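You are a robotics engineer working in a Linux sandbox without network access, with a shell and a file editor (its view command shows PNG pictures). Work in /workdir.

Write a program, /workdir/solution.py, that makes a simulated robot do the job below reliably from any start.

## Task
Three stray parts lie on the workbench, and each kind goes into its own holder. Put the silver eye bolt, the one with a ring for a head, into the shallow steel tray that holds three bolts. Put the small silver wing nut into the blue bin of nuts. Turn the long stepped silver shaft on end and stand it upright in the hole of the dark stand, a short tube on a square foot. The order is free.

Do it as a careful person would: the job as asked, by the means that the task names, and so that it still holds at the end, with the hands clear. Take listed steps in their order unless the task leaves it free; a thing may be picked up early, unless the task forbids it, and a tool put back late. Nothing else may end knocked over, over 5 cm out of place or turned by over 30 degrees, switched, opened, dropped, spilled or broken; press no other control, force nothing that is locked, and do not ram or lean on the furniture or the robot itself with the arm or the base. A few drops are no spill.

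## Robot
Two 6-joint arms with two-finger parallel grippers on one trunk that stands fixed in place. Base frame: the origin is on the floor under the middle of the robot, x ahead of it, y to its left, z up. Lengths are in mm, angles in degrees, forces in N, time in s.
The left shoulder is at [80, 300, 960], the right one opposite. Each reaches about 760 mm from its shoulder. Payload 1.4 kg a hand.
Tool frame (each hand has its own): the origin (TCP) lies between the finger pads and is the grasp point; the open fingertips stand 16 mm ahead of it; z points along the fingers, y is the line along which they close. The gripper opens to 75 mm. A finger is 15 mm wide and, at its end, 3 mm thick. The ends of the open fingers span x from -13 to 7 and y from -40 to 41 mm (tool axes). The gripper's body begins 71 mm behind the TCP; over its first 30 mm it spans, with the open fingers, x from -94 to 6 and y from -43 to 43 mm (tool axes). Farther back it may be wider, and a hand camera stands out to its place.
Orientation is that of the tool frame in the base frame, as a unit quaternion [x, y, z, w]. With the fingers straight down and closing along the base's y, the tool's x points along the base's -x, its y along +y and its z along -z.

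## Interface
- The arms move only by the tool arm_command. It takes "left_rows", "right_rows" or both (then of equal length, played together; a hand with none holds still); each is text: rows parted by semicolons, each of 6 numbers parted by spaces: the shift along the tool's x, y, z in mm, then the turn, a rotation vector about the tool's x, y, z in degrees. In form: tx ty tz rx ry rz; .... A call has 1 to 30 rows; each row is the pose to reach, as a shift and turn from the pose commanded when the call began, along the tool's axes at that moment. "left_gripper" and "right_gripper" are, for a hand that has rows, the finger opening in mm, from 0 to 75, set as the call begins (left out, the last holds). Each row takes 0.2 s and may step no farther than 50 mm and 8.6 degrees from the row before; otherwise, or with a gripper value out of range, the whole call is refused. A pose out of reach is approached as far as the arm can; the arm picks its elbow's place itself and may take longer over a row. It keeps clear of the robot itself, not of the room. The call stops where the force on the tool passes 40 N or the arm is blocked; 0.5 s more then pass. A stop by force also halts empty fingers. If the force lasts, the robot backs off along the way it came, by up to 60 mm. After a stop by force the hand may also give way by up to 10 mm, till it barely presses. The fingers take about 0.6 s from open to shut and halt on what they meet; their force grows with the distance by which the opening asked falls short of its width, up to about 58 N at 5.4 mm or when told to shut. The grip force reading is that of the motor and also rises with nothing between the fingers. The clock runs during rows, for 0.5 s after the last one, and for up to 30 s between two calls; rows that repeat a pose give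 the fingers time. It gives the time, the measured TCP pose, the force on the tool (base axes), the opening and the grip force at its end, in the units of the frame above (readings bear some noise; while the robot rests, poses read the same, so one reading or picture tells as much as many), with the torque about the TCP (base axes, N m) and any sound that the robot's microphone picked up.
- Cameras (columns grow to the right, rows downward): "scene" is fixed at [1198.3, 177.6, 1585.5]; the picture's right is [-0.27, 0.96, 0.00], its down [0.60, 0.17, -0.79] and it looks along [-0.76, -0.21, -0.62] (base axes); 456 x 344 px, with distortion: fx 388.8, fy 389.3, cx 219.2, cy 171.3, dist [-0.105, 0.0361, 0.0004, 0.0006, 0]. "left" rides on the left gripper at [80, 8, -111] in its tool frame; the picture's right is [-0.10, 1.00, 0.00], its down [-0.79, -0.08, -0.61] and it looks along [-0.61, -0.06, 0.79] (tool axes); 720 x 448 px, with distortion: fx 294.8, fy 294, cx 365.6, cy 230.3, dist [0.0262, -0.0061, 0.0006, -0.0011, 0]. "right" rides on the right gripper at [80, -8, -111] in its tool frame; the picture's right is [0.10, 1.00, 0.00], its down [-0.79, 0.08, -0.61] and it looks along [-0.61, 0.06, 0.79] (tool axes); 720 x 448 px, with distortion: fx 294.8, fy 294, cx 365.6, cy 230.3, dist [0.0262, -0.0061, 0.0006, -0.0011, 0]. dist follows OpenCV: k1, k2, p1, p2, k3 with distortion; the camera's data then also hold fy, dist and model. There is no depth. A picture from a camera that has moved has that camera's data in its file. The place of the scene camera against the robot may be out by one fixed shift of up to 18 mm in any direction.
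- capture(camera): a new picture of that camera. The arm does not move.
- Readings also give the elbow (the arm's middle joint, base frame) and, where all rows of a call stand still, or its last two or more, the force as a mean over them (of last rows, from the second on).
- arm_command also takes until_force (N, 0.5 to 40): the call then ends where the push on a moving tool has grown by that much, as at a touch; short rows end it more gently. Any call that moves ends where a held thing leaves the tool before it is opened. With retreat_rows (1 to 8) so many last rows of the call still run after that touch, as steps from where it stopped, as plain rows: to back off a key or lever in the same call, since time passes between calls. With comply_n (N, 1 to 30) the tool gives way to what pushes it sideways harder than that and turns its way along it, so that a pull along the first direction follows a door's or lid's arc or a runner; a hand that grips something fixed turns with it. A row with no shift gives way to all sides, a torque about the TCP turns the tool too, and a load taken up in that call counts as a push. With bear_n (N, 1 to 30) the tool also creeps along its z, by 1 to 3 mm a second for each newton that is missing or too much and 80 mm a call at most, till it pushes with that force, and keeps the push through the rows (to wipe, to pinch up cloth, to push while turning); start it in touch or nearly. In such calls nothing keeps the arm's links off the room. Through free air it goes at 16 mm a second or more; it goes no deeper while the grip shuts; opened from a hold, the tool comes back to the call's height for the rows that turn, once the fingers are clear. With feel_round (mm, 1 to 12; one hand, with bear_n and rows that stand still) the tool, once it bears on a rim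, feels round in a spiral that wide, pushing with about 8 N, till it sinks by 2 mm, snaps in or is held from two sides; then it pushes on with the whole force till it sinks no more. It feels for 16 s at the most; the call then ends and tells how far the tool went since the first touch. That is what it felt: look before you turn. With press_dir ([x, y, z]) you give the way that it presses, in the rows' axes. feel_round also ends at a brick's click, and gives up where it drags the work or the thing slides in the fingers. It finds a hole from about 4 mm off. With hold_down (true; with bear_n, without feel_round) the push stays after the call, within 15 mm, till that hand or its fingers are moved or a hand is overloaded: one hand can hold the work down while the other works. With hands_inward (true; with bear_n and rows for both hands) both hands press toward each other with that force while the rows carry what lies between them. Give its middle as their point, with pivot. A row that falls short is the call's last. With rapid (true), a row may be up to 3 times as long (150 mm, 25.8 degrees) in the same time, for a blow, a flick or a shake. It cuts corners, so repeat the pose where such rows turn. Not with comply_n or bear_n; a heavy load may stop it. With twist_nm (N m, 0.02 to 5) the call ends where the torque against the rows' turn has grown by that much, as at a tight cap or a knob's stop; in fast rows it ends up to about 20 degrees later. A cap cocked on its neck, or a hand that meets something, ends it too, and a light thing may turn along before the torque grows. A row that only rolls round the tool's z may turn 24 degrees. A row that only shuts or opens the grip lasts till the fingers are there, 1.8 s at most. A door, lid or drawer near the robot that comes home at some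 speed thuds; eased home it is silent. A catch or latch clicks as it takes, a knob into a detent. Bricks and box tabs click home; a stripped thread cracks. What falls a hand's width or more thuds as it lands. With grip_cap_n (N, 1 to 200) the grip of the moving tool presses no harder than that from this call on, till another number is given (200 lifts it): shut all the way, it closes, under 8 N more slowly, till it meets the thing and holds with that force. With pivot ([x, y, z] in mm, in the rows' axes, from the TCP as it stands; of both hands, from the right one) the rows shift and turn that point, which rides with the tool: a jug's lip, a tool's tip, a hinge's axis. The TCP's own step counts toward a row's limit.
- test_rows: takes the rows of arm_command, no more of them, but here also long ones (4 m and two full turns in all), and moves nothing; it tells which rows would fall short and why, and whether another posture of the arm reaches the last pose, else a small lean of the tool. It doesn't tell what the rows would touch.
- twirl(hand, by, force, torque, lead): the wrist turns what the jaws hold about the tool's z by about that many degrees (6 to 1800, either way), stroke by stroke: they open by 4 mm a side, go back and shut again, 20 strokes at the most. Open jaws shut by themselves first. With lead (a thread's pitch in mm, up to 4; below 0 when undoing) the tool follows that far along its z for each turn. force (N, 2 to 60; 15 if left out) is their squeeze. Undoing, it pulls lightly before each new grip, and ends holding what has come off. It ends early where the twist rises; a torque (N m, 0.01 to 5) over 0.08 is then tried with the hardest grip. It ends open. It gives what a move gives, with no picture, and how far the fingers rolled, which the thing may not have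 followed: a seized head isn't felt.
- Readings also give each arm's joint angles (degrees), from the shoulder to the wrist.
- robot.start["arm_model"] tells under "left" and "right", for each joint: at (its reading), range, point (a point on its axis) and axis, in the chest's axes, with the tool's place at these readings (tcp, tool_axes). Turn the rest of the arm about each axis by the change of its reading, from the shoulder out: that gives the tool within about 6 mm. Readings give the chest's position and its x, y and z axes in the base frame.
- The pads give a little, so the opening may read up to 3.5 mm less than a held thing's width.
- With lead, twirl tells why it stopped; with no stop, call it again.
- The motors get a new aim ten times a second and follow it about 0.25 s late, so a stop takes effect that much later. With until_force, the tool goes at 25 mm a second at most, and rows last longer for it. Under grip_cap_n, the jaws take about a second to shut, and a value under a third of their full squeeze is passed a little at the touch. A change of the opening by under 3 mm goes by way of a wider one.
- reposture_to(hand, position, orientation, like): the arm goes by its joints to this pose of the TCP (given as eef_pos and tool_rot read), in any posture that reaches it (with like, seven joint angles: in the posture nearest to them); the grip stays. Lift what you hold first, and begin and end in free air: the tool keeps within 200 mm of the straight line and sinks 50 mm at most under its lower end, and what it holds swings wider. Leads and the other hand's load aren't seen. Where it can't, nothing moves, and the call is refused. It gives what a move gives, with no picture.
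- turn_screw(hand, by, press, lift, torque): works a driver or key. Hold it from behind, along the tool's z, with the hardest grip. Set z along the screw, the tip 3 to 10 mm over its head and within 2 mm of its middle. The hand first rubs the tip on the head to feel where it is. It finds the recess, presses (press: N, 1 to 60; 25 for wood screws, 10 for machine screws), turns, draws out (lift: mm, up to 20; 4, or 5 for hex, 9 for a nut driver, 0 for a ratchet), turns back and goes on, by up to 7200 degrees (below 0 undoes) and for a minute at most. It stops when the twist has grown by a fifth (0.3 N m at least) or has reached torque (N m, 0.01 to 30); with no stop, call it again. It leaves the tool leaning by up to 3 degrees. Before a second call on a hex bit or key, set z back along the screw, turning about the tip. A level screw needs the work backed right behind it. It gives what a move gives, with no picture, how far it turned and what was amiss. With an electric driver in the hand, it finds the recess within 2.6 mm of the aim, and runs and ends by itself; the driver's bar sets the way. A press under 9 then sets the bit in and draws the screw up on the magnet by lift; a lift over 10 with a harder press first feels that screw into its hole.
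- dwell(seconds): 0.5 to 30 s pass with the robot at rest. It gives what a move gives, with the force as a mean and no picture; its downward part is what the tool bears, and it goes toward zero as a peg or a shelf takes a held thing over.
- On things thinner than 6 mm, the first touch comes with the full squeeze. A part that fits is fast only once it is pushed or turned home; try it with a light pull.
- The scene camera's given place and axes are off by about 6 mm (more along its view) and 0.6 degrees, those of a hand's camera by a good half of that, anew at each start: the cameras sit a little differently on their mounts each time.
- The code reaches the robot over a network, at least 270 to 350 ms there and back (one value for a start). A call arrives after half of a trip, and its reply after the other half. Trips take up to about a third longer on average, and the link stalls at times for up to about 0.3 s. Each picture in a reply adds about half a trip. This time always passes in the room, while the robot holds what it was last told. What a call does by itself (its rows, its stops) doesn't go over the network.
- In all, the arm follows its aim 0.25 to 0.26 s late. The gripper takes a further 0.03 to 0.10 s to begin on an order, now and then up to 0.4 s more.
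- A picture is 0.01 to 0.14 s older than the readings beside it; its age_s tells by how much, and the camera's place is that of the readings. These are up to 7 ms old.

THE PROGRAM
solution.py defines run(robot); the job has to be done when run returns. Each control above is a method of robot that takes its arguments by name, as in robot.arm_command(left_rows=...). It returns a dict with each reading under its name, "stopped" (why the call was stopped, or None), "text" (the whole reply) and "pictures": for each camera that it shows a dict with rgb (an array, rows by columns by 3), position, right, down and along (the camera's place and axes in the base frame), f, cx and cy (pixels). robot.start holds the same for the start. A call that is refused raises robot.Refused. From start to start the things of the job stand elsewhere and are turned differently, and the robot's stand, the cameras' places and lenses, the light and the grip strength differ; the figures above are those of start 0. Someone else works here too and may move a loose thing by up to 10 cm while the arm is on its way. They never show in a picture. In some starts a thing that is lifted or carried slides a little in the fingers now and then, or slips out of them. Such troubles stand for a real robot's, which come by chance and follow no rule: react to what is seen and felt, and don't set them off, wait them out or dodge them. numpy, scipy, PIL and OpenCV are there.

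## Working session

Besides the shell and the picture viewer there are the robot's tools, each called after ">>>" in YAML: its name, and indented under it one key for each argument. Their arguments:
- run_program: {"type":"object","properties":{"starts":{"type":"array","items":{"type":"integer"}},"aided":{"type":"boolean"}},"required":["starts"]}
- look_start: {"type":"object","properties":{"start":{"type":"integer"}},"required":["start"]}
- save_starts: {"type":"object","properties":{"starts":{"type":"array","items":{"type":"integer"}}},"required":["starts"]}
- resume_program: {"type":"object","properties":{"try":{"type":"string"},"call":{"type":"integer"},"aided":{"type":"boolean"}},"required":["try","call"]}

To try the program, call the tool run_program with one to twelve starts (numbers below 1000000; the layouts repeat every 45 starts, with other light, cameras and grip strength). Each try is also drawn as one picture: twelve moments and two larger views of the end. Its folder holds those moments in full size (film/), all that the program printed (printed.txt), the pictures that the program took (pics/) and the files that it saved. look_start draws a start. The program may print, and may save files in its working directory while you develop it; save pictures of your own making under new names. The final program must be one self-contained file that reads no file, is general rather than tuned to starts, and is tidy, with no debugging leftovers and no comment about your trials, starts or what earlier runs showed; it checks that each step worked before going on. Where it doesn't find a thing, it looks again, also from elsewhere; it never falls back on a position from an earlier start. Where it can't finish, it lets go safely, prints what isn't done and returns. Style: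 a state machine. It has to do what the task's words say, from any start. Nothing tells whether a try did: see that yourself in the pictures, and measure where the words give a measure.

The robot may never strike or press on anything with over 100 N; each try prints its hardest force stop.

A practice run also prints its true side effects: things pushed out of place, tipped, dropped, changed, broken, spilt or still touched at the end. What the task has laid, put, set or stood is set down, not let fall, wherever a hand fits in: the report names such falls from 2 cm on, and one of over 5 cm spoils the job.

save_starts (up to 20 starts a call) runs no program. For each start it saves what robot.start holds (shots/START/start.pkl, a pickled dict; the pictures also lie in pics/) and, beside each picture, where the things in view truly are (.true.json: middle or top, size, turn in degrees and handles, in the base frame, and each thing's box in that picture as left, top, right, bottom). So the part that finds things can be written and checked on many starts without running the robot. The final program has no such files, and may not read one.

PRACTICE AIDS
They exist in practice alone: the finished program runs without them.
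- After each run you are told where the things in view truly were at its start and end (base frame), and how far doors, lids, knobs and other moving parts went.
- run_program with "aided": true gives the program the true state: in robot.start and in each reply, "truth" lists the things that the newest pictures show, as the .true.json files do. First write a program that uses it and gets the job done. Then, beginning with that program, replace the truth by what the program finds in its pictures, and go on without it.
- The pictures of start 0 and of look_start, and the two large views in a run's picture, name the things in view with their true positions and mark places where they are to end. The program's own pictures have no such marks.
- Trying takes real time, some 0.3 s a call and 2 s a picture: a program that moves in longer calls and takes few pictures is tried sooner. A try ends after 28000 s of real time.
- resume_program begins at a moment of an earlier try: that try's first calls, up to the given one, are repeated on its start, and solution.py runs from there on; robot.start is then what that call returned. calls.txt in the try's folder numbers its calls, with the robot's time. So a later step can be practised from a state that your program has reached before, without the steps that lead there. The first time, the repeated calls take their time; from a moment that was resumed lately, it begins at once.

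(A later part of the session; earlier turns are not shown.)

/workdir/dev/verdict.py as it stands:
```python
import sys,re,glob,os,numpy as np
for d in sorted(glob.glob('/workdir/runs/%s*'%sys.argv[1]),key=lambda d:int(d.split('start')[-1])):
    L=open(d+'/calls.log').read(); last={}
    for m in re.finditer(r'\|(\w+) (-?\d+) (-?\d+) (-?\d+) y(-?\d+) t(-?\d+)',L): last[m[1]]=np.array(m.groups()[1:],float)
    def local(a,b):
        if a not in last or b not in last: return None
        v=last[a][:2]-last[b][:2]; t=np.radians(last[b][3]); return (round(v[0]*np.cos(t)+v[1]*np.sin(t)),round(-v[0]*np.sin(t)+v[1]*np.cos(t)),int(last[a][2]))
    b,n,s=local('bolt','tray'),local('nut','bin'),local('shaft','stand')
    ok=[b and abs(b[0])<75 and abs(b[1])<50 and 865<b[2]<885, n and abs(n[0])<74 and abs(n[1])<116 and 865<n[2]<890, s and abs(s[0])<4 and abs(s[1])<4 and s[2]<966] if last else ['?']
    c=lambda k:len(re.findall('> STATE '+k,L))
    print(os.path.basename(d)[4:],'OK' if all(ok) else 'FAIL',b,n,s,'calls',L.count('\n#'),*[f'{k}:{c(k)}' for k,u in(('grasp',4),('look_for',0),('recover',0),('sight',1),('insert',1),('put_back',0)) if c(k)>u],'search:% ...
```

>>> run_program:
  starts: [60,61,63,65,66,67,68,69,70,71,72,74]
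  aided: true

```text
start 60: the program ran to its end; ended at 538 s after 239 calls; force stops 0; side effects: none; picture: runs/028_start60/film.png
truly, at the start (base frame, mm): eye bolt middle [595.0, -93.0, 864.0], turned -90.0 degrees; bolt tray middle [620.0, 150.0, 874.0], turned 0.0 degrees; wing nut middle [578.0, 46.0, 870.0], turned 41.0 degrees; parts bin middle [580.0, -300.0, 922.0], turned 119.0 degrees; layshaft middle [529.0, 130.0, 876.0], turned -94.0 degrees; shaft stand middle [708.0, 1.0, 884.0], turned -159.0 degrees; flange bolt middle [621.0, 177.0, 872.0], turned 0.0 degrees; flange bolt middle [611.0, 150.0, 872.0], turned 0.0 degrees; flange bolt middle [601.0, 123.0, 872.0], turned 0.0 degrees; nut middle [565.0, -358.0, 868.0], turned -34.0 degrees; nut middle [591.0, -343.0, 868.0], turned -103.0 degrees; nut middle [630.0, -320.0, 868.0], turned -172.0 degrees; synchro ring middle [785.0, 230.0, 864.0], turned -90.0 degrees; idler gear middle [790.0, 130.0, 874.0], turned -90.0 degrees
truly, at the end (base frame, mm): eye bolt middle [664.0, 147.0, 868.0], turned 58.0 degrees; bolt tray middle [620.0, 150.0, 874.0], turned 0.0 degrees; parts bin middle [580.0, -300.0, 922.0], turned 119.0 degrees; layshaft middle [708.0, 1.0, 963.0], turned -24.0 degrees; shaft stand middle [707.0, 1.0, 884.0], turned -159.0 degrees; nut middle [565.0, -358.0, 868.0], turned -34.0 degrees; nut middle [591.0, -343.0, 868.0], turned -103.0 degrees; nut middle [599.0, -284.0, 868.0], turned -149.0 degrees; nut middle [630.0, -320.0, 868.0], turned -172.0 degrees; nut middle [640.0, -262.0, 868.0], turned 142.0 degrees; nut middle [651.0, -307.0, 868.0], turned 119.0 degrees; flange bolt middle [621.0, 172.0, 871.0], turned 4.0 degrees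; flange bolt middle [611.0, 145.0, 871.0], turned 4.0 degrees; flange bolt middle [601.0, 118.0, 871.0], turned 5.0 degrees
truly, parts that move: right workbench drawer slides from 0 (shut) to 565 (open) mm: 0 at the start, 0 to 0 on the way, 0 at the end; ball bearing inner race turns from 0 (shut) to 360 (open) degrees: -0 at the start, -0 to -0 on the way, -0 at the end; vice jaw slides from 0 (shut) to 80 (open) mm: -0 at the start, -0 to -0 on the way, -0 at the end
All three parts are in their holders.

start 61: the program ran to its end; ended at 575 s after 266 calls; force stops 0; side effects: none; picture: runs/028_start61/film.png
truly, at the start (base frame, mm): eye bolt middle [589.0, -45.0, 864.0], turned -105.0 degrees; bolt tray middle [670.0, 200.0, 874.0], turned 0.0 degrees; wing nut middle [647.0, 19.0, 870.0], turned -5.0 degrees; parts bin middle [647.0, -255.0, 922.0], turned 75.0 degrees; layshaft middle [579.0, 180.0, 876.0], turned -94.0 degrees; shaft stand middle [750.0, 75.0, 884.0], turned -69.0 degrees; flange bolt middle [661.0, 200.0, 872.0], turned 0.0 degrees; flange bolt middle [671.0, 227.0, 872.0], turned 0.0 degrees; flange bolt middle [651.0, 173.0, 872.0], turned 0.0 degrees; synchro ring middle [835.0, 280.0, 864.0], turned -90.0 degrees; right workbench drawer middle [787.0, -149.0, 735.0], slid to 0.0 (shut 0.0, open 565.0)
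truly, at the end (base frame, mm): eye bolt middle [725.0, 195.0, 868.0], turned 67.0 degrees; bolt tray middle [673.0, 201.0, 874.0], turned 0.0 degrees; wing nut middle [738.0, -250.0, 874.0], turned -7.0 degrees; parts bin middle [647.0, -255.0, 922.0], turned 75.0 degrees; layshaft middle [751.0, 75.0, 963.0], turned -17.0 degrees; shaft stand middle [750.0, 75.0, 884.0], turned -69.0 degrees; flange bolt middle [674.0, 222.0, 871.0], turned 4.0 degrees; flange bolt middle [664.0, 196.0, 871.0], turned 3.0 degrees; flange bolt middle [654.0, 169.0, 871.0], turned 4.0 degrees; nut middle [717.0, -269.0, 868.0], turned 98.0 degrees; nut middle [714.0, -236.0, 868.0], turned 121.0 degrees
truly, parts that move: right workbench drawer slides from 0 (shut) to 565 (open) mm: 0 at the start, 0 to 0 on the way, 0 at the end; ball bearing inner race turns from 0 (shut) to 360 (open) degrees: -0 at the start, -0 to -0 on the way, -0 at the end; vice jaw slides from 0 (shut) to 80 (open) mm: -0 at the start, -0 to -0 on the way, -0 at the end
All three parts are in their holders.

start 63: the program ran to its end; ended at 486 s after 208 calls; force stops 0; side effects: none; picture: runs/028_start63/film.png
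truly, at the start (base frame, mm): eye bolt middle [608.0, 29.0, 864.0], turned -44.0 degrees; bolt tray middle [620.0, 200.0, 874.0], turned 0.0 degrees; wing nut middle [614.0, 104.0, 870.0], turned 101.0 degrees; parts bin middle [594.0, -153.0, 922.0], turned 99.0 degrees; layshaft middle [529.0, 180.0, 876.0], turned -94.0 degrees; shaft stand middle [763.0, 78.0, 884.0], turned -111.0 degrees; flange bolt middle [621.0, 227.0, 872.0], turned 0.0 degrees; flange bolt middle [611.0, 200.0, 872.0], turned 0.0 degrees; flange bolt middle [601.0, 173.0, 872.0], turned 0.0 degrees; synchro ring middle [785.0, 280.0, 864.0], turned -90.0 degrees; round pump cover middle [798.0, 390.0, 867.0], turned -90.0 degrees; idler gear middle [790.0, 180.0, 874.0], turned -90.0 degrees; thrust washer middle [778.0, 503.0, 862.0], turned -90.0 degrees
truly, at the end (base frame, mm): eye bolt middle [663.0, 203.0, 868.0], turned 60.0 degrees; bolt tray middle [619.0, 204.0, 874.0], turned -2.0 degrees; wing nut middle [682.0, -164.0, 874.0], turned -178.0 degrees; parts bin middle [595.0, -155.0, 922.0], turned 100.0 degrees; layshaft middle [763.0, 77.0, 963.0], turned -17.0 degrees; shaft stand middle [763.0, 78.0, 884.0], turned -111.0 degrees; flange bolt middle [621.0, 236.0, 871.0], turned -7.0 degrees; flange bolt middle [610.0, 210.0, 871.0], turned -7.0 degrees; flange bolt middle [599.0, 183.0, 871.0], turned -7.0 degrees; nut middle [660.0, -184.0, 868.0], turned 100.0 degrees; nut middle [664.0, -139.0, 868.0], turned 123.0 degrees; nut middle [647.0, -109.0, 868.0], turned 146.0 degrees
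truly, parts that move: dowel pin slides from 0 (shut) to 10 (open) mm: 0 at the start, 0 to 0 on the way, 0 at the end; right workbench drawer slides from 0 (shut) to 565 (open) mm: 0 at the start, 0 to 0 on the way, 0 at the end; ball bearing inner race turns from 0 (shut) to 360 (open) degrees: -0 at the start, -0 to -0 on the way, -0 at the end
All three parts are in their holders.

start 65: the program ran to its end; ended at 406 s after 171 calls; force stops 0; side effects: none; picture: runs/028_start65/film.png
truly, at the start (base frame, mm): eye bolt middle [520.0, 110.0, 864.0], turned 0.0 degrees; bolt tray middle [620.0, 250.0, 874.0], turned 0.0 degrees; wing nut middle [524.0, 10.0, 870.0], turned 179.0 degrees; parts bin middle [603.0, -206.0, 922.0], turned 137.0 degrees; layshaft middle [529.0, 230.0, 876.0], turned -94.0 degrees; shaft stand middle [655.0, 87.0, 884.0], turned -93.0 degrees; flange bolt middle [601.0, 223.0, 872.0], turned 0.0 degrees; flange bolt middle [611.0, 250.0, 872.0], turned 0.0 degrees; flange bolt middle [621.0, 277.0, 872.0], turned 0.0 degrees; nut middle [597.0, -205.0, 868.0], turned -62.0 degrees; nut middle [616.0, -185.0, 868.0], turned -131.0 degrees; nut middle [673.0, -191.0, 868.0], turned 137.0 degrees; synchro ring middle [785.0, 330.0, 864.0], turned -90.0 degrees; idler gear middle [790.0, 230.0, 874.0], turned -90.0 degrees; round pump cover middle [798.0, 440.0, 867.0], turned -90.0 degrees
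truly, at the end (base frame, mm): eye bolt middle [662.0, 249.0, 868.0], turned 63.0 degrees; bolt tray middle [620.0, 250.0, 874.0], turned 0.0 degrees; parts bin middle [603.0, -206.0, 922.0], turned 137.0 degrees; layshaft middle [656.0, 86.0, 963.0], turned -20.0 degrees; shaft stand middle [655.0, 87.0, 884.0], turned -93.0 degrees; flange bolt middle [611.0, 250.0, 872.0], turned 0.0 degrees; flange bolt middle [601.0, 223.0, 872.0], turned 0.0 degrees; flange bolt middle [621.0, 277.0, 872.0], turned 0.0 degrees; nut middle [597.0, -205.0, 868.0], turned -62.0 degrees; nut middle [616.0, -185.0, 868.0], turned -131.0 degrees; nut middle [657.0, -209.0, 868.0], turned -154.0 degrees; nut middle [648.0, -151.0, 868.0], turned 160.0 degrees; nut middle [673.0, -191.0, 868.0], turned 137.0 degrees
truly, parts that move: ball bearing inner race turns from 0 (shut) to 360 (open) degrees: -0 at the start, -0 to -0 on the way, -0 at the end; dowel pin slides from 0 (shut) to 10 (open) mm: 0 at the start, 0 to 0 on the way, 0 at the end; right workbench drawer slides from 0 (shut) to 565 (open) mm: 0 at the start, 0 to 0 on the way, 0 at the end
All three parts are in their holders.

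start 66: the program ran to its end; ended at 440 s after 196 calls; force stops 0; side effects: none; picture: runs/028_start66/film.png
truly, at the start (base frame, mm): eye bolt middle [520.0, 60.0, 864.0], turned 0.0 degrees; bolt tray middle [620.0, 200.0, 874.0], turned 0.0 degrees; wing nut middle [617.0, 72.0, 870.0], turned -82.0 degrees; parts bin middle [588.0, -254.0, 922.0], turned -104.0 degrees; layshaft middle [529.0, 180.0, 876.0], turned -94.0 degrees; shaft stand middle [787.0, 75.0, 884.0], turned -86.0 degrees; nut middle [522.0, -275.0, 868.0], turned -58.0 degrees; nut middle [518.0, -241.0, 868.0], turned -81.0 degrees; flange bolt middle [621.0, 227.0, 872.0], turned 0.0 degrees; flange bolt middle [611.0, 200.0, 872.0], turned 0.0 degrees; flange bolt middle [601.0, 173.0, 872.0], turned 0.0 degrees; nut middle [541.0, -201.0, 868.0], turned -104.0 degrees; synchro ring middle [785.0, 280.0, 864.0], turned -90.0 degrees; idler gear middle [790.0, 180.0, 874.0], turned -90.0 degrees; round pump cover middle [798.0, 390.0, 867.0], turned -90.0 degrees; thrust washer middle [778.0, 503.0, 862.0], turned -90.0 degrees
truly, at the end (base frame, mm): eye bolt middle [661.0, 201.0, 868.0], turned 64.0 degrees; bolt tray middle [621.0, 200.0, 874.0], turned 0.0 degrees; wing nut middle [623.0, -267.0, 874.0], turned -164.0 degrees; parts bin middle [588.0, -254.0, 922.0], turned -104.0 degrees; layshaft middle [787.0, 74.0, 963.0], turned -8.0 degrees; shaft stand middle [786.0, 75.0, 884.0], turned -86.0 degrees; nut middle [522.0, -275.0, 868.0], turned -58.0 degrees; nut middle [518.0, -241.0, 868.0], turned -81.0 degrees; nut middle [564.0, -253.0, 868.0], turned -12.0 degrees; nut middle [541.0, -201.0, 868.0], turned -104.0 degrees; nut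 middle [590.0, -260.0, 868.0], turned 57.0 degrees; nut middle [565.0, -205.0, 868.0], turned -35.0 degrees; flange bolt middle [621.0, 227.0, 872.0], turned 0.0 degrees; flange bolt middle [611.0, 200.0, 872.0], turned 0.0 degrees; flange bolt middle [601.0, 173.0, 872.0], turned 0.0 degrees; nut middle [609.0, -215.0, 868.0], turned 34.0 degrees
truly, parts that move: ball bearing inner race turns from 0 (shut) to 360 (open) degrees: -0 at the start, -0 to -0 on the way, -0 at the end
All three parts are in their holders.

start 67: the program ran to its end; ended at 530 s after 252 calls; force stops 0; side effects: none; picture: runs/028_start67/film.png
truly, at the start (base frame, mm): eye bolt middle [590.0, 64.0, 864.0], turned -16.0 degrees; bolt tray middle [670.0, 250.0, 874.0], turned 0.0 degrees; wing nut middle [690.0, 60.0, 870.0], turned -17.0 degrees; parts bin middle [669.0, -104.0, 922.0], turned -76.0 degrees; layshaft middle [579.0, 230.0, 876.0], turned -94.0 degrees; shaft stand middle [718.0, 140.0, 884.0], turned -82.0 degrees; flange bolt middle [651.0, 223.0, 872.0], turned 0.0 degrees; flange bolt middle [661.0, 250.0, 872.0], turned 0.0 degrees; nut middle [601.0, -125.0, 868.0], turned -53.0 degrees; flange bolt middle [671.0, 277.0, 872.0], turned 0.0 degrees; nut middle [602.0, -79.0, 868.0], turned -76.0 degrees; nut middle [647.0, -114.0, 868.0], turned 16.0 degrees; nut middle [626.0, -72.0, 868.0], turned -7.0 degrees; nut middle [674.0, -108.0, 868.0], turned 85.0 degrees; nut middle [670.0, -60.0, 868.0], turned 62.0 degrees; nut middle [699.0, -52.0, 868.0], turned 131.0 degrees
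truly, at the end (base frame, mm): eye bolt middle [714.0, 248.0, 868.0], turned 65.0 degrees; bolt tray middle [670.0, 250.0, 874.0], turned 0.0 degrees; wing nut middle [626.0, -102.0, 874.0], turned 15.0 degrees; parts bin middle [669.0, -105.0, 922.0], turned -76.0 degrees; layshaft middle [719.0, 140.0, 963.0], turned -8.0 degrees; shaft stand middle [718.0, 140.0, 884.0], turned -82.0 degrees; flange bolt middle [651.0, 228.0, 871.0], turned -4.0 degrees; flange bolt middle [661.0, 255.0, 871.0], turned -4.0 degrees; flange bolt middle [671.0, 277.0, 872.0], turned 0.0 degrees; nut middle [602.0, -80.0, 868.0], turned -76.0 degrees; nut middle [647.0, -115.0, 868.0], turned 16.0 degrees; nut middle [626.0, -73.0, 868.0], turned -7.0 degrees; nut middle [688.0, -140.0, 868.0], turned 108.0 degrees; nut middle [674.0, -108.0, 868.0], turned 85.0 degrees
truly, parts that move: ball bearing inner race turns from 0 (shut) to 360 (open) degrees: -0 at the start, -0 to -0 on the way, -0 at the end; right workbench drawer slides from 0 (shut) to 565 (open) mm: 0 at the start, 0 to 0 on the way, 0 at the end
All three parts are in their holders.

start 68: the program ran to its end; ended at 738 s after 282 calls; force stops 0; side effects: none; picture: runs/028_start68/film.png
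truly, at the start (base frame, mm): eye bolt middle [586.0, 0.0, 864.0], turned -149.0 degrees; bolt tray middle [670.0, 200.0, 874.0], turned 0.0 degrees; wing nut middle [641.0, 104.0, 870.0], turned 29.0 degrees; parts bin middle [669.0, -151.0, 922.0], turned -84.0 degrees; layshaft middle [579.0, 180.0, 876.0], turned -94.0 degrees; shaft stand middle [744.0, 27.0, 884.0], turned -151.0 degrees; nut middle [614.0, -193.0, 868.0], turned -38.0 degrees; nut middle [640.0, -192.0, 868.0], turned 31.0 degrees; flange bolt middle [661.0, 200.0, 872.0], turned 0.0 degrees; flange bolt middle [671.0, 227.0, 872.0], turned 0.0 degrees; flange bolt middle [651.0, 173.0, 872.0], turned 0.0 degrees; nut middle [683.0, -188.0, 868.0], turned 100.0 degrees; right workbench drawer middle [787.0, -149.0, 735.0], slid to 0.0 (shut 0.0, open 565.0)
truly, at the end (base frame, mm): eye bolt middle [712.0, 202.0, 868.0], turned -119.0 degrees; bolt tray middle [671.0, 200.0, 874.0], turned 0.0 degrees; wing nut middle [629.0, -143.0, 874.0], turned 13.0 degrees; parts bin middle [669.0, -151.0, 922.0], turned -84.0 degrees; layshaft middle [745.0, 26.0, 963.0], turned -12.0 degrees; shaft stand middle [744.0, 27.0, 884.0], turned -151.0 degrees; nut middle [614.0, -193.0, 868.0], turned -38.0 degrees; nut middle [640.0, -192.0, 868.0], turned 31.0 degrees; flange bolt middle [672.0, 233.0, 871.0], turned -4.0 degrees; flange bolt middle [662.0, 205.0, 871.0], turned -4.0 degrees; flange bolt middle [652.0, 168.0, 871.0], turned 4.0 degrees; nut middle [646.0, -159.0, 868.0], turned 8.0 degrees; nut middle [683.0, -188.0, 868.0], turned 100.0 degrees; nut middle [673.0, -156.0, 868.0], turned 77.0 degrees; nut middle [675.0, -107.0, 868.0], turned 54.0 degrees; nut middle [705.0,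 -103.0, 868.0], turned 123.0 degrees
truly, parts that move: right workbench drawer slides from 0 (shut) to 565 (open) mm: 0 at the start, 0 to 0 on the way, 0 at the end; dowel pin slides from 0 (shut) to 10 (open) mm: 0 at the start, 0 to 0 on the way, 0 at the end; ball bearing inner race turns from 0 (shut) to 360 (open) degrees: -0 at the start, -0 to -0 on the way, -0 at the end
All three parts are in their holders.

start 69: the program ran to its end; ended at 493 s after 235 calls; force stops 0; side effects: none; picture: runs/028_start69/film.png
truly, at the start (base frame, mm): eye bolt middle [646.0, 45.0, 864.0], turned -42.0 degrees; bolt tray middle [620.0, 200.0, 874.0], turned 0.0 degrees; wing nut middle [519.0, 21.0, 870.0], turned 122.0 degrees; parts bin middle [649.0, -140.0, 922.0], turned 104.0 degrees; layshaft middle [529.0, 180.0, 876.0], turned -94.0 degrees; shaft stand middle [757.0, 91.0, 884.0], turned 167.0 degrees; flange bolt middle [621.0, 227.0, 872.0], turned 0.0 degrees; flange bolt middle [611.0, 200.0, 872.0], turned 0.0 degrees; flange bolt middle [601.0, 173.0, 872.0], turned 0.0 degrees; nut middle [644.0, -136.0, 868.0], turned -95.0 degrees; nut middle [631.0, -105.0, 868.0], turned -72.0 degrees; nut middle [671.0, -130.0, 868.0], turned -164.0 degrees; nut middle [673.0, -96.0, 868.0], turned -141.0 degrees; nut middle [698.0, -91.0, 868.0], turned 150.0 degrees; nut middle [717.0, -119.0, 868.0], turned 127.0 degrees; synchro ring middle [785.0, 280.0, 864.0], turned -90.0 degrees
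truly, at the end (base frame, mm): eye bolt middle [673.0, 202.0, 868.0], turned 66.0 degrees; bolt tray middle [621.0, 201.0, 874.0], turned 0.0 degrees; wing nut middle [600.0, -169.0, 874.0], turned 164.0 degrees; parts bin middle [649.0, -140.0, 922.0], turned 104.0 degrees; layshaft middle [757.0, 91.0, 963.0], turned -6.0 degrees; shaft stand middle [755.0, 91.0, 884.0], turned 168.0 degrees; flange bolt middle [622.0, 233.0, 871.0], turned -5.0 degrees; flange bolt middle [612.0, 206.0, 871.0], turned -5.0 degrees; flange bolt middle [602.0, 179.0, 871.0], turned -5.0 degrees; nut middle [644.0, -136.0, 868.0], turned -95.0 degrees; nut middle [631.0, -105.0, 868.0], turned -72.0 degrees; nut middle [671.0, -130.0, 868.0], turned -164.0 degrees; nut middle [673.0, -96.0, 868.0], turned -141.0 degrees
truly, parts that move: right workbench drawer slides from 0 (shut) to 565 (open) mm: 0 at the start, 0 to 0 on the way, 0 at the end; ball bearing inner race turns from 0 (shut) to 360 (open) degrees: -0 at the start, -0 to -0 on the way, -0 at the end
All three parts are in their holders.

start 70: the program ran to its end; ended at 462 s after 198 calls; force stops 0; side effects: none; picture: runs/028_start70/film.png
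truly, at the start (base frame, mm): eye bolt middle [634.0, 29.0, 864.0], turned -59.0 degrees; bolt tray middle [620.0, 200.0, 874.0], turned 0.0 degrees; wing nut middle [549.0, 6.0, 870.0], turned 150.0 degrees; parts bin middle [585.0, -180.0, 922.0], turned -3.0 degrees; layshaft middle [529.0, 180.0, 876.0], turned -94.0 degrees; shaft stand middle [744.0, 40.0, 884.0], turned -40.0 degrees; nut middle [542.0, -237.0, 868.0], turned -3.0 degrees; nut middle [542.0, -212.0, 868.0], turned 66.0 degrees; nut middle [586.0, -251.0, 868.0], turned 20.0 degrees; nut middle [543.0, -167.0, 868.0], turned 135.0 degrees; nut middle [589.0, -204.0, 868.0], turned 89.0 degrees; nut middle [618.0, -241.0, 868.0], turned 43.0 degrees; nut middle [590.0, -177.0, 868.0], turned 158.0 degrees; flange bolt middle [621.0, 227.0, 872.0], turned 0.0 degrees; flange bolt middle [611.0, 200.0, 872.0], turned 0.0 degrees; nut middle [620.0, -216.0, 868.0], turned 112.0 degrees
truly, at the end (base frame, mm): eye bolt middle [666.0, 198.0, 868.0], turned 57.0 degrees; bolt tray middle [620.0, 200.0, 874.0], turned 0.0 degrees; parts bin middle [585.0, -180.0, 922.0], turned -3.0 degrees; layshaft middle [744.0, 40.0, 963.0], turned -20.0 degrees; shaft stand middle [743.0, 40.0, 884.0], turned -40.0 degrees; nut middle [542.0, -237.0, 868.0], turned -3.0 degrees; nut middle [542.0, -212.0, 868.0], turned 66.0 degrees; nut middle [586.0, -251.0, 868.0], turned 20.0 degrees; nut middle [543.0, -167.0, 868.0], turned 135.0 degrees; nut middle [589.0, -204.0, 868.0], turned 89.0 degrees; nut middle [618.0, -241.0, 868.0], turned 43.0 degrees; flange bolt middle [621.0, 222.0, 871.0], turned 4.0 degrees; flange bolt middle [611.0, 194.0, 871.0], turned 5.0 degrees; nut middle [590.0, -177.0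, 868.0], turned 158.0 degrees; flange bolt middle [601.0, 168.0, 871.0], turned 4.0 degrees; nut middle [620.0, -216.0, 868.0], turned 112.0 degrees
truly, parts that move: ball bearing inner race turns from 0 (shut) to 360 (open) degrees: -0 at the start, -0 to -0 on the way, -0 at the end
All three parts are in their holders.

start 71: the program ran to its end; ended at 689 s after 307 calls; force stops 0; side effects: eye bolt was let fall 3 cm into its place; wing nut was let fall 2 cm into its place; picture: runs/028_start71/film.png
truly, at the start (base frame, mm): eye bolt middle [570.0, 60.0, 864.0], turned 0.0 degrees; bolt tray middle [670.0, 200.0, 874.0], turned 0.0 degrees; wing nut middle [566.0, -5.0, 870.0], turned 176.0 degrees; parts bin middle [735.0, -139.0, 922.0], turned -174.0 degrees; layshaft middle [579.0, 180.0, 876.0], turned -94.0 degrees; shaft stand middle [701.0, 70.0, 884.0], turned -129.0 degrees; flange bolt middle [661.0, 200.0, 872.0], turned 0.0 degrees; flange bolt middle [671.0, 227.0, 872.0], turned 0.0 degrees; flange bolt middle [651.0, 173.0, 872.0], turned 0.0 degrees; nut middle [698.0, -152.0, 868.0], turned 10.0 degrees; nut middle [695.0, -109.0, 868.0], turned -59.0 degrees; nut middle [693.0, -84.0, 868.0], turned -128.0 degrees; nut middle [730.0, -143.0, 868.0], turned -13.0 degrees; nut middle [728.0, -116.0, 868.0], turned -82.0 degrees; nut middle [724.0, -69.0, 868.0], turned -151.0 degrees; nut middle [779.0, -146.0, 868.0], turned -36.0 degrees
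truly, at the end (base frame, mm): eye bolt middle [627.0, 35.0, 864.0], turned 18.0 degrees; bolt tray middle [670.0, 202.0, 874.0], turned -1.0 degrees; wing nut middle [713.0, -52.0, 874.0], turned 144.0 degrees; parts bin middle [702.0, -140.0, 922.0], turned -155.0 degrees; layshaft middle [765.0, 73.0, 963.0], turned -19.0 degrees; shaft stand middle [763.0, 74.0, 884.0], turned -129.0 degrees; flange bolt middle [661.0, 207.0, 871.0], turned -5.0 degrees; flange bolt middle [671.0, 234.0, 871.0], turned -5.0 degrees; flange bolt middle [651.0, 180.0, 871.0], turned -5.0 degrees; nut middle [671.0, -164.0, 868.0], turned 29.0 degrees; nut middle [654.0, -124.0, 868.0], turned -40.0 degrees; nut middle [645.0, -100.0, 868.0], turned -109.0 degrees; nut middle [699.0, -144.0, 868.0], turned 6.0 degrees; nut middle [688.0, -119.0, 868.0], turned -63.0 degrees; nut middle [668.0, -76.0, 868.0], turned -132.0 degrees
The step recover broke off: stopped (left hand): the held thing left the tool; the commanded pose is now the measured one
Not done: the eye bolt is not in the tray: the eye bolt was not found

start 72: the program ran to its end; ended at 544 s after 247 calls; force stops 0; side effects: none; picture: runs/028_start72/film.png
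truly, at the start (base frame, mm): eye bolt middle [570.0, 60.0, 864.0], turned 0.0 degrees; bolt tray middle [670.0, 200.0, 874.0], turned 0.0 degrees; wing nut middle [555.0, -4.0, 870.0], turned -146.0 degrees; parts bin middle [687.0, -212.0, 922.0], turned -178.0 degrees; layshaft middle [579.0, 180.0, 876.0], turned -94.0 degrees; shaft stand middle [679.0, 75.0, 884.0], turned 115.0 degrees; nut middle [649.0, -223.0, 868.0], turned 6.0 degrees; flange bolt middle [661.0, 200.0, 872.0], turned 0.0 degrees; flange bolt middle [671.0, 227.0, 872.0], turned 0.0 degrees; flange bolt middle [651.0, 173.0, 872.0], turned 0.0 degrees; nut middle [682.0, -216.0, 868.0], turned -17.0 degrees; nut middle [681.0, -188.0, 868.0], turned -86.0 degrees; synchro ring middle [835.0, 280.0, 864.0], turned -90.0 degrees; right workbench drawer middle [787.0, -149.0, 735.0], slid to 0.0 (shut 0.0, open 565.0)
truly, at the end (base frame, mm): eye bolt middle [714.0, 201.0, 868.0], turned 64.0 degrees; bolt tray middle [671.0, 200.0, 874.0], turned 0.0 degrees; parts bin middle [658.0, -212.0, 922.0], turned -179.0 degrees; layshaft middle [681.0, 74.0, 963.0], turned -12.0 degrees; shaft stand middle [679.0, 75.0, 884.0], turned 115.0 degrees; nut middle [619.0, -222.0, 868.0], turned 5.0 degrees; nut middle [653.0, -215.0, 868.0], turned -18.0 degrees; flange bolt middle [671.0, 232.0, 871.0], turned -4.0 degrees; flange bolt middle [661.0, 205.0, 871.0], turned -4.0 degrees; flange bolt middle [651.0, 178.0, 871.0], turned -4.0 degrees; nut middle [652.0, -187.0, 868.0], turned -87.0 degrees
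truly, parts that move: right workbench drawer slides from 0 (shut) to 565 (open) mm: 0 at the start, 0 to 0 on the way, 0 at the end; dowel pin slides from 0 (shut) to 10 (open) mm: 0 at the start, 0 to 0 on the way, 0 at the end; vice jaw slides from 0 (shut) to 80 (open) mm: -0 at the start, -0 to -0 on the way, -0 at the end; ball bearing inner race turns from 0 (shut) to 360 (open) degrees: -0 at the start, -0 to -0 on the way, -0 at the end
All three parts are in their holders.

start 74: the program ran to its end; ended at 666 s after 297 calls; force stops 0; side effects: none; picture: runs/028_start74/film.png
truly, at the start (base frame, mm): eye bolt middle [570.0, 60.0, 864.0], turned 0.0 degrees; bolt tray middle [670.0, 200.0, 874.0], turned 0.0 degrees; wing nut middle [618.0, -25.0, 870.0], turned -102.0 degrees; parts bin middle [705.0, -212.0, 922.0], turned -111.0 degrees; layshaft middle [579.0, 180.0, 876.0], turned -94.0 degrees; shaft stand middle [709.0, 35.0, 884.0], turned 154.0 degrees; nut middle [637.0, -224.0, 868.0], turned -65.0 degrees; nut middle [637.0, -191.0, 868.0], turned -88.0 degrees; nut middle [660.0, -235.0, 868.0], turned 4.0 degrees; flange bolt middle [661.0, 200.0, 872.0], turned 0.0 degrees; flange bolt middle [671.0, 227.0, 872.0], turned 0.0 degrees; flange bolt middle [651.0, 173.0, 872.0], turned 0.0 degrees; nut middle [681.0, -208.0, 868.0], turned -19.0 degrees; nut middle [664.0, -153.0, 868.0], turned -111.0 degrees; nut middle [700.0, -251.0, 868.0], turned 73.0 degrees; nut middle [707.0, -218.0, 868.0], turned 50.0 degrees
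truly, at the end (base frame, mm): eye bolt middle [712.0, 198.0, 868.0], turned 63.0 degrees; bolt tray middle [672.0, 200.0, 874.0], turned 0.0 degrees; wing nut middle [721.0, -184.0, 875.0], turned 144.0 degrees; parts bin middle [706.0, -212.0, 922.0], turned -111.0 degrees; layshaft middle [709.0, 35.0, 963.0], turned -22.0 degrees; shaft stand middle [708.0, 35.0, 884.0], turned 154.0 degrees; nut middle [637.0, -224.0, 868.0], turned -65.0 degrees; nut middle [638.0, -191.0, 868.0], turned -88.0 degrees; nut middle [661.0, -235.0, 868.0], turned 4.0 degrees; flange bolt middle [672.0, 227.0, 872.0], turned 0.0 degrees; flange bolt middle [662.0, 195.0, 871.0], turned 4.0 degrees; flange bolt middle [652.0, 168.0, 871.0], turned 4.0 degrees; nut middle [681.0, -208.0, 868.0], turned -19.0 degrees; nut middle [700.0, -252.0, 868.0], turned 73.0 degrees; nut middle [665.0, -153.0, 868.0], turned -111.0 degrees; nut middle [707.0, -218.0, 868.0], turned 50.0 degrees
Not done: the wing nut is not in the bin: it was not seen there
```

```bash
cd /workdir; python dev/verdict.py 028; grep -Ev 'route|unmoved|held ' runs/028_start71/calls.log | sed -n '/STATE plan eye/,/STATE plan wing/p' | sed 's/cpu [0-9.]* //' | cut -c1-210 | head -120
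```

```text
start60 OK (44, -3, 868) (7, 87, 874) (-1, 0, 963) calls 239 grasp:5 insert:2 search:0 drops ['3', '3']  
start61 OK (52, -6, 868) (28, -87, 874) (0, 1, 963) calls 266 insert:2 search:0 drops ['9', '6']  
start63 OK (44, 1, 868) (-24, -84, 874) (1, 0, 963) calls 208 grasp:5 search:0 drops ['4', '5']  
start65 OK (42, -1, 868) (-2, 84, 874) (1, 1, 963) calls 171 search:0 drops ['8', '0']  
start66 OK (40, 1, 868) (4, 37, 874) (1, 1, 963) calls 196 search:0 drops ['7', '4']  
start67 OK (44, -2, 868) (-13, -41, 874) (0, 1, 963) calls 252 grasp:5 search:0 drops ['7', '9']  
start68 OK (41, 2, 868) (-12, -39, 874) (0, 1, 963) calls 282 grasp:5 search:6 drops ['8', '10']  
start69 OK (52, 1, 868) (-16, 55, 874) (-2, 0, 963) calls 235 insert:2 search:0 drops ['4', '13']  
start70 OK (46, -2, 868) (12, 70, 874) (1, 1, 963) calls 198 grasp:5 look_for:1 search:1 drops ['4', '5']  
start71 FAIL (-40, -168, 864) (-47, -75, 874) (0, 2, 963) calls 307 grasp:6 look_for:1 recover:2 search:4 drops ['28']  TRACE
start72 OK (43, 1, 868) (-27, -87, 874) (-2, -1, 963) calls 247 grasp:6 search:0 drops ['8', '2']  
start74 OK (40, -2, 868) (-32, 4, 875) (-1, 0, 963) calls 297 grasp:5 insert:2 search:3 drops ['7', '7']  
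> STATE plan eye bolt
#23 capture scene cpu 55.3
> direct left [  22.4  -37.6   28.2    0.     0.   -45.1    7.7 -104.9   32.    22.7   16.2] 13.95
> shift left 1.91 left [  0.    0.1  31.    0.    0.   35.  -30.8 -23.8] 4.62
> STATE approach eye bolt
#24 arm_c l n 15 {'left_gripper': 75.0} t 106.5 pos [521.2, 40.4, 948.3] F [-9.8, 8.0, -4.2] w 75.1 0.2
#25 capture left cpu 0.0
> confirm eye bolt <562.9 59.7 864 y0 m0.41 v5> <562.7 59.7 864 y-1 m0.39 v1> 0.63
> STATE grasp eye bolt
#26 arm_c l n 2 {'left_gripper': 50.0} t 110.2 pos [522.8, 40.2, 943.0] F [4.3, -2.1, 1.6] w 49.8 0.1
#27 arm_c l n 5 {} t 112.1 pos [528.1, 42.0, 920.2] F [-6.4, 3.3, -1.7] w 49.8 0.1
#28 arm_c l n 3 {} t 113.6 pos [536.9, 46.0, 906.2] F [-0.4, -0.1, 0.8] w 49.8 0.1
#29 arm_c l n 2 {} t 114.8 pos [535.1, 47.3, 899.7] F [-6.1, 3.5, 0.3] w 49.8 0.2
#30 arm_c l n 2 {} t 116.1 pos [533.3, 47.5, 897.7] F [-5.7, 4.9, -1.8] w 49.8 0.0
#31 arm_c l n 2 {} t 117.3 pos [534.5, 46.7, 900.7] F [-6.9, 3.9, -0.8] w 49.8 0.0
> near [-0.2 -0.4  0.2 -0.  -0.   0. ]
#32 arm_c l n 5 {} t 119.2 pos [537.7, 46.9, 886.5] F [0.8, 0.2, 0.7] w 49.8 0.1
> touch 2 0.71 [-0.1  1.2 -2.7 -0.1 -0.2  0.4]
#33 arm_c l n 5 {'left_gripper': 0.0} t 121.3 pos [538.8, 47.1, 886.3] F [2.2, -2.1, 2.6] w 29.9 57.4 |bolt 571 59 864 y1 t0
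> width 29.90
> STATE lift eye bolt
#34 arm_c l n 10 {} t 124.2 pos [582.0, 42.6, 943.2] F [-6.3, 2.8, -3.7] w 29.9 56.7 |bolt 616 53 923 y1 t11
> STATE set_aside eye bolt
#35 arm_c l n 7 {} t 126.7 pos [571.2, 33.2, 937.5] F [6.5, -4.7, 0.0] w 29.9 57.9 |bolt 605 33 914 y-22 t6
#36 arm_c l n 5 {} t 128.6 pos [572.6, 30.8, 918.1] F [-7.3, 4.5, -2.4] w 29.9 56.8 |bolt 605 30 895 y-23 t3
#37 arm_c l n 3 {} t 130.0 pos [574.7, 29.2, 908.2] F [-4.1, 2.0, -0.6] w 29.9 57.1 |bolt 607 29 885 y-23 t2
#38 arm_c l n 2 {} t 131.3 pos [574.0, 30.2, 903.1] F [1.8, -1.9, 1.0] w 29.9 57.1 |bolt 605 30 879 y-23 t2
> near [ 0.1  0.2  0.   0.1  0.  -0. ]
#39 arm_c l n 5 {} t 133.1 pos [573.8, 29.9, 887.9] F [-6.6, 4.3, -0.5] w 29.9 56.7 |bolt 605 30 864 y-23 t0
> touch 2 0.11 [ 0.6  0.3 -2.1  0.1  0.3  0.1]
> STATE let_lie eye bolt
#40 arm_c l n 2 {} t 134.4 pos [573.4, 29.5, 888.5] F [3.0, -1.7, 2.0] w 29.9 57.1
#41 arm_c l n 5 {'left_gripper': 33.9} t 136.5 pos [573.5, 29.8, 888.4] F [-0.1, -0.3, 0.0] w 33.8 0.0
#42 arm_c l n 5 {'left_gripper': 50.0} t 138.5 pos [573.4, 29.6, 888.4] F [-0.5, -0.8, -0.4] w 49.7 0.1
#43 arm_c l n 9 {} t 141.2 pos [555.2, 29.8, 950.6] F [12.6, -7.8, 2.8] w 49.7 0.0
#44 capture left cpu 0.0
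> peek left [613.9  37.1 951. ] 1.06
#45 arm_c l n 23 {'left_gripper': 75.0} t 149.4 pos [609.5, 30.4, 968.8] F [-2.2, 1.0, 0.1] w 75.1 0.0
#46 capture left cpu 0.0
#47 capture scene cpu 4.9
> lies <598.8 34.4 864 y-24 m0.36 v3>
> STATE plan eye bolt
#48 capture scene cpu 0.8
> direct left [ 14.7  16.6  38.2   0.    0.   38.8  -6.6  58.7  47.4 -30.6 -15.2] 2.83
> STATE approach eye bolt
#49 arm_c l n 21 {'left_gripper': 75.0} t 164.1 pos [590.6, 21.0, 955.4] F [-2.5, 2.9, -0.3] w 75.1 0.1 |stand 766 73 884 y-129 t0
#50 capture left cpu 0.0
> confirm eye bolt <599.3 34.3 864 y-24 m0.36 v3> <597.6 32.9 864 y-23 m0.40 v1> 2.39
> STATE grasp eye bolt
#51 arm_c l n 2 {'left_gripper': 40.0} t 167.9 pos [588.9, 18.8, 940.8] F [9.2, -5.6, 2.0] w 39.8 0.2
#52 arm_c l n 5 {} t 169.8 pos [597.7, 15.7, 924.5] F [-7.3, 3.8, -1.6] w 39.8 0.2
#53 arm_c l n 3 {} t 171.2 pos [605.8, 13.4, 907.3] F [1.5, -2.0, 0.3] w 39.8 0.1
#54 arm_c l n 2 {} t 172.5 pos [602.7, 17.1, 895.1] F [5.0, -3.5, 0.8] w 39.8 0.2
#55 arm_c l n 2 {} t 173.7 pos [605.2, 16.5, 907.3] F [-5.4, 2.2, -1.6] w 39.8 0.1
#56 arm_c l n 2 {} t 175.0 pos [603.5, 16.9, 902.6] F [6.1, -4.1, 0.9] w 39.8 0.1
#57 arm_c l n 2 {} t 176.2 pos [602.3, 17.5, 900.4] F [1.7, -2.5, -1.0] w 39.8 0.0
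#58 arm_c l n 2 {} t 177.5 pos [604.7, 15.9, 912.1] F [-4.5, 2.2, -0.6] w 39.8 0.2
> near [-0.6  0.1 -6.7  0.2  0.4  0.2]
#59 arm_c l n 5 {} t 179.3 pos [611.2, 13.1, 903.5] F [-5.5, 3.9, -0.8] w 39.8 0.0
> touch 2 12.71 [ -1.9   2.1 -15.1   0.6   1.1   0. ]
#60 arm_c l n 3 {} t 180.8 pos [611.5, 12.5, 901.9] F [0.7, -0.5, 2.0] w 39.8 0.0
> touch 7 11.09 [ -2.3   2.8 -18.5   0.6   1.2   0. ]
#61 arm_c l n 3 {} t 182.3 pos [610.7, 12.9, 890.5] F [5.4, -3.6, 3.4] w 39.8 0.2
> touch 13 -0.13 [ -1.6   2.4 -13.2   0.3   0.8   0. ]
#62 arm_c l n 5 {'left_gripper': 0.0} t 184.3 pos [610.9, 13.8, 890.5] F [-0.9, 0.6, 0.5] w 6.4 57.1 |bolt 605 25 864 y-5 t1
> width 6.40
> STATE lift eye bolt
#63 arm_c l n 11 {} t 187.4 pos [608.2, 14.7, 952.4] F [6.0, -5.0, 1.0] w 0.0 43.8 |bolt 627 35 864 y18 t0
> STATE recover eye bolt
> TROUBLE Traceback (most recent call last):
  File "solution.py", line 1667, in run
    state = state()
  File "solution.py", line 2204, in recover
    hand.resume()
    ~~~~~~~~~~~^^
  File "solution.py", line 1497, in resume
    self.send_pose(self.arm.tool(self.within_limits(self.aim(self.goal))))
    ~~~~~~~~~~~~~~^^^^^^^^^^^^^^^^^^^^^^^^^^^^^^^^^^^^^^^^^^^^^^^^^^^^^^^^
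  File "solution.py", line 1417, in send_pose
    self.send(self.robot.reposture_to, pose, hand=self.side, position=pose.origin.tolist(),
    ~~~~~~~~~^^^^^^^^^^^^^^^^^^^^^^^^^^^^^^^^^^^^^^^^^^^^^^^^^^^^^^^^^^^^^^^^^^^^^^^^^^^^^^
              orientation=Rotation.from_matrix(pose.axes).as_quat().tolist(),
              ^^^^^^^^^^^^^^^^^^^^^^^^^^^^^^^^^^^^^^^^^^^^^^^^^^^^^^^^^^^^^^^
              like=list(self.reply[self.side + "_joint angles"]))
              ^^^^^^^^^^^^^^^^^^^^^^^^^^^^^^^^^^^^^^^^^^^^^^^^^^^
  File "solution.py", line 1428, in send
    raise Stopped(self.reply["stopped"])

> STATE recover eye bolt
#65 repos l n 1 {} t 189.5 pos [607.5, 14.2, 951.8] F [1.9, -1.7, 1.3] w 0.0 43.9
#66 repos r n 1 {} t 190.6 pos [382.6, -331.7, 1082.0] F [-2.2, -0.3, -1.3] w 75.0 0.0
#67 arm_c l n 5 {'left_gripper': 15.0} t 192.6 pos [607.4, 14.2, 951.7] F [0.5, 0.1, 0.0] w 15.2 0.0
#68 arm_c l n 9 {} t 195.3 pos [581.2, 19.9, 1007.5] F [1.0, -0.2, -2.1] w 15.2 0.0
> STATE look_for eye bolt
#69 capture scene cpu 0.0
> peek left [544.8  51.9 986. ] 0.89
#70 arm_c l n 15 {'left_gripper': 75.0} t 201.0 pos [539.6, 43.6, 991.1] F [5.7, -4.8, 2.2] w 74.5 0.2
#71 capture left cpu 0.0
> peek left [542.4 -44.6 973.5] 2.88
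#72 arm_c l n 26 {'left_gripper': 75.0} t 209.2 pos [536.0, -52.1, 990.8] F [-1.2, 1.3, -0.7] w 74.5 0.1
#73 capture left cpu 0.0
> found <598.7 7.2 864 y-95 m0.19 v3> 0.56 <598.8 7.4 864 y-95 m0.19 v3> 0.53
> search eye bolt None
> peek left [633.7 115.  981.3] 3.97
#74 arm_c l n 30 {'left_gripper': 75.0} t 219.2 pos [627.9, 107.8, 992.7] F [-5.9, 0.6, -1.0] w 74.5 0.1
#75 arm_c l n 3 {'left_gripper': 75.0} t 220.7 pos [632.4, 109.5, 995.6] F [1.4, -2.0, 1.3] w 74.5 0.1
#76 capture left cpu 0.0
> found <596.5 7.9 864 y-109 m0.18 v4> 0.56 <599.4 7.1 864 y-97 m0.19 v4> 0.52
> search eye bolt None
#77 arm_c l n 22 {'left_gripper': 75.0} t 229.3 pos [443.2, 299.0, 1087.9] F [2.7, -0.7, 1.8] w 74.5 0.1
#78 capture left cpu 0.0
#79 arm_c l n 9 {'left_gripper': 75.0} t 235.3 pos [439.7, 128.5, 1090.3] F [-3.3, 0.6, -2.5] w 74.5 0.1
#80 capture left cpu 0.0
#81 arm_c l n 14 {'left_gripper': 75.0} t 241.8 pos [535.8, 136.3, 1094.9] F [-4.8, 0.4, -3.1] w 74.5 0.1
#82 capture left cpu 0.0
#83 arm_c l n 24 {'left_gripper': 75.0} t 250.4 pos [556.6, 255.2, 1087.5] F [-1.0, 0.5, -1.8] w 74.5 0.1
#84 capture left cpu 0.0
#85 arm_c l n 16 {'left_gripper': 75.0} t 257.0 pos [384.8, 332.7, 1086.8] F [3.9, -0.2, 2.6] w 74.5 0.0
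#86 arm_c r n 5 {'right_gripper': 75.0} t 259.1 pos [435.2, -301.3, 1081.0] F [-3.7, -0.2, -3.6] w 75.0 0.1
#87 capture right cpu 0.0
```

```bash
cd /workdir && grep -Ev 'route|unmoved|held ' runs/028_start74/calls.log | sed -n '/STATE lay wing/,/STATE plan shaft/p' | grep -v arm_c | sed 's/cpu [0-9.]* //' | cut -c1-230 | head -60; ls runs/028_start74/ck | grep check_box; cat dev/data.py
```

```text
> STATE lay wing nut
> place [-23.9 -10.  -17.6  49.2   5.5   3.6] 0.60
> near [ 0.3 -0.2 -1.  -0.1  0.2 -0.1]
> touch 2 -1.63 [-0.2 -0.7 -0.4 -0.2  0.1  0. ]
> drop 7.02
> STATE check_box wing nut
> peek right [ 657.7 -173.6  997.9] 1.26
#92 capture right cpu 0.0
> lies in [ 703.  -184.3  878. ] <618.6 -157.5 871 y46 m0.24 v1> <620.3 -183.7 871 y-109 m0.24 v1> <605.8 -189.8 871 y46 m0.23 v1> <619.7 -135.6 871 y73 m0.22 v1>
> peek right [ 678.7 -194.5 1038.5] 3.58
#95 capture right cpu 0.0
> lies in [ 703.  -184.3  878. ] <592.8 -206.1 871 y-106 m0.22 v2> <613.5 -157.9 871 y-109 m0.21 v2> <606.1 -176.0 871 y-114 m0.20 v2> <650.9 -244.3 870 y122 m0.24 v1>
> peek right [ 596.9 -162.5  974. ] 7.30
#97 capture right cpu 0.0
> lies in [ 703.  -184.3  878. ] <592.9 -206.1 871 y-106 m0.22 v2> <613.7 -157.7 871 y-109 m0.21 v2> <607.4 -177.8 871 y-108 m0.21 v2> <636.5 -191.4 871 y-90 m0.18 v2>
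#98 capture scene cpu 16.6
> peek right [ 607.5  -30.4 1001. ] 9.65
#100 capture right cpu 0.0
> peek right [594.4 -93.5 998.3] 16.71
#102 capture right cpu 0.0
> found <799.8 -326.5 866 y110 m0.09 v2> 0.37
> search wing nut None
> peek right [ 663.2 -204.3 1027.2] 17.76
#104 capture right cpu 0.0
> found <831.1 -369.7 867 y113 m0.11 v2> 0.43 <799.9 -326.6 866 y109 m0.09 v2> 0.38
> search wing nut None
#107 capture left cpu 0.0
#109 capture left cpu 0.0
#111 capture left cpu 0.0
#113 capture left cpu 0.0
#116 capture right cpu 0.0
#118 capture right cpu 0.0
#120 capture right cpu 0.0
#122 capture right cpu 0.0
#124 capture scene cpu 0.0
> found <604.1 260.9 867 y146 m0.14 v4> 0.63 <622.2 258.7 867 y139 m0.10 v4> 0.60
> search wing nut None
> STATE choose wing nut
> STATE plan shaft
066_check_box.pkl
090_check_box.pkl
import sys,pickle,json,os,glob,time; sys.path.insert(0,'/workdir/dev')
from core import *
np.set_printoptions(precision=1,suppress=True,linewidth=200)
NAMES={'eye bolt':'bolt','wing nut':'nut','layshaft':'shaft','bolt tray':'tray','parts bin':'bin','shaft stand':'stand'}
def truth(n,all=False):
    out={}; rest=[]
    for f in sorted(glob.glob(f'/workdir/shots/{n%45}/pics/*.true.json')):
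        for t in json.load(open(f))['things']:
            if t['name'] in NAMES: out[NAMES[t['name']]]=(*t['centre'][:2],t['yaw'])
            else: rest.append(t)
    if 'shaft' in out: out['shaft']=(out['shaft'][0],out['shaft'][1],-90)
    return (out,rest) if all else out
def survey(run,upto=None,verbose=False):
    L=pickle.load(open(f'/workdir/runs/{run}/log.pkl','rb')); st=L[0][2]
    arms={s:Arm(st,s) for s in SIDES}; pic=st['pictures']['scene']; cal=Calibration(arms.values(),View(pic,camera_frame(pic))); last=st; views=[cal.scene]
    for n,k,r in L[1:upto]:
        if n!='capture':
            if 'left_eef_pos' in r: last=r
            continue
        c=k['camera']
        if c=='scene': views.append(View(r['pictures'][c],cal.scene.camera)); continue
        a=arms[c]; q=a.joints(a.read(last)); v=View(r['pictures'][c],a.true_tool(q)@a.seat(),a,q); t=time.time(); cal.add(v,last[c+'_gripper_width']>74); views.append(v)
        if verbose: print(c,v.tied,round(time.time()-t,1))
    for v in views:
        if v.arm is None: v.camera=cal.scene.camera
        elif not v.tied: v.camera=v.arm.true_tool(v.q)@v.arm.seat()
    return cal,views
def cached(run):
    f=f'/tmp/cache_{run}.pkl'
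    if not os.path.exists(f):
        cal,views=survey(run); pickle.dump([(v.arm.side if v.arm else 'scene',dict(rgb=v.rgb,f=v.focal[0],fy=v.focal[1],cx=v.middle[0],cy=v.middle[1],dist=v.lens),v.camera.origin.copy(),v.camera.axes.copy(),v.tied,v.arm,v.q) for v in views],open(f,'wb'))
    out=[]
    for s,p,o,a,t,arm,q in pickle.load(open(f,'rb')):
        v=View(p,Frame(o,a),arm,q,[arm.balls(Frame(o,a)@arm.seat().inverse(),75)] if arm else []); v.tied=t; v.name=s; out.append(v)
    return out
def crop(v,point,mm,px=200,img=None,marks=()):
    """upright, look-at crop"""
    z=np.array(point)-v.camera.origin; d=length(z); z=z/d; x=np.cross(z,UP); x/=length(x); y=np.cross(z,x)
    g=(np.arange(px)-px/2+.5)*mm/px; P=point+g[None,:,None]*x+g[:,None,None]*y
    im=cv2.remap(v.rgb if img is None else img,v.project(P).astype(np.float32),None,cv2.INTER_CUBIC); im=np.ascontiguousarray(im[...,::-1])
    for pts,col in marks:
        r=np.reshape(pts,(-1,3))-v.camera.origin; u=np.c_[r@x,r@y]/(r@z)[:,None]*d*px/mm+px/2
        for a,b in u: cv2.circle(im,(int(a),int(b)),1 if px>250 else 0,col,-1)
    return im
def sees(v,p):
    u=v.project(np.array(p,float)); return 5<u[0]<v.size[0]-5 and 5<u[1]<(v.size[1]-5 if v.arm is None else 300)
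def grid(ims,cols,out='/tmp/m.png'):
    ims=list(ims)
    while len(ims)%cols: ims.append(ims[0]*0)
    cv2.imwrite(out,np.vstack([np.hstack(ims[i:i+cols]) for i in range(0,len(ims),cols)]))
SH=dict(bin=BIN,stand=STAND,tray=TRAY,shaft=SHAFT,bolt=BOLT,nut=NUT)
def found(n): return {k:Thing(s,Frame(*p)) for (k,s),p in zip(SH.items(),pickle.load(open('/tmp/found.pkl','rb'))[n])}
def world(n):
    tr,rest=truth(n,True); T={SH[k].name:Thing(SH[k],on_bench(*tr[k])) for k in SH if k in tr}
    t=T['tray'].pose.origin; T['shaft']=Thing(SHAFT,on_bench(t[0]-91,t[1]-20,-90))
    C=[Thing(FLANGE_BOLT,on_bench(t[0]+a,t[1]+b,0,2)) for a,b in((-19,-27),(-9,0),(1,27))]
    rng=np.random.default_rng(n)
    C+=[Thing(HEX_NUT,T['bin'].pose@Frame((x+rng.uniform(-6,6),y+rng.uniform(-6,6),4))) for x,y in [(a,b) for a in(-45,0,45) for b in(-80,-45,-10)]+[(-45,25)]]
    st=pickle.load(open(f'/workdir/shots/{n}/start.pkl','rb'))
    return T,C,{s:Arm(st,s) for s in SIDES}
def ck(run,pat='*_choose',idx=0):
    import core
    f=sorted(glob.glob(f'/workdir/runs/{run}/ck/{pat}.pkl'))[idx]; d=dict(vars(core)); d.update({'P:'+k:v for k,v in PINCHES.items()}); d['PROXY']=None
    class U(pickle.Unpickler):
        def persistent_load(s,k): return np.load(k)['arr_0'] if k.startswith('/') else d[k]
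    j=U(open(f,'rb')).load()[0]
    if not hasattr(j.world.bench,'edge'):
        k=U(open(sorted(glob.glob(f'/workdir/runs/{run}/ck/*_choose.pkl'))[0],'rb')).load()[0]
        j.world.bench=Bench(k.world.views[:9],k.world.things.values())
    return j
def sh(a): return 'None' if a is None else f"<{a.centre[0]:.1f} {a.centre[1]:.1f} y{a.pose.yaw:.0f} m{a.match:.2f} v{len(a.views)}>"
```

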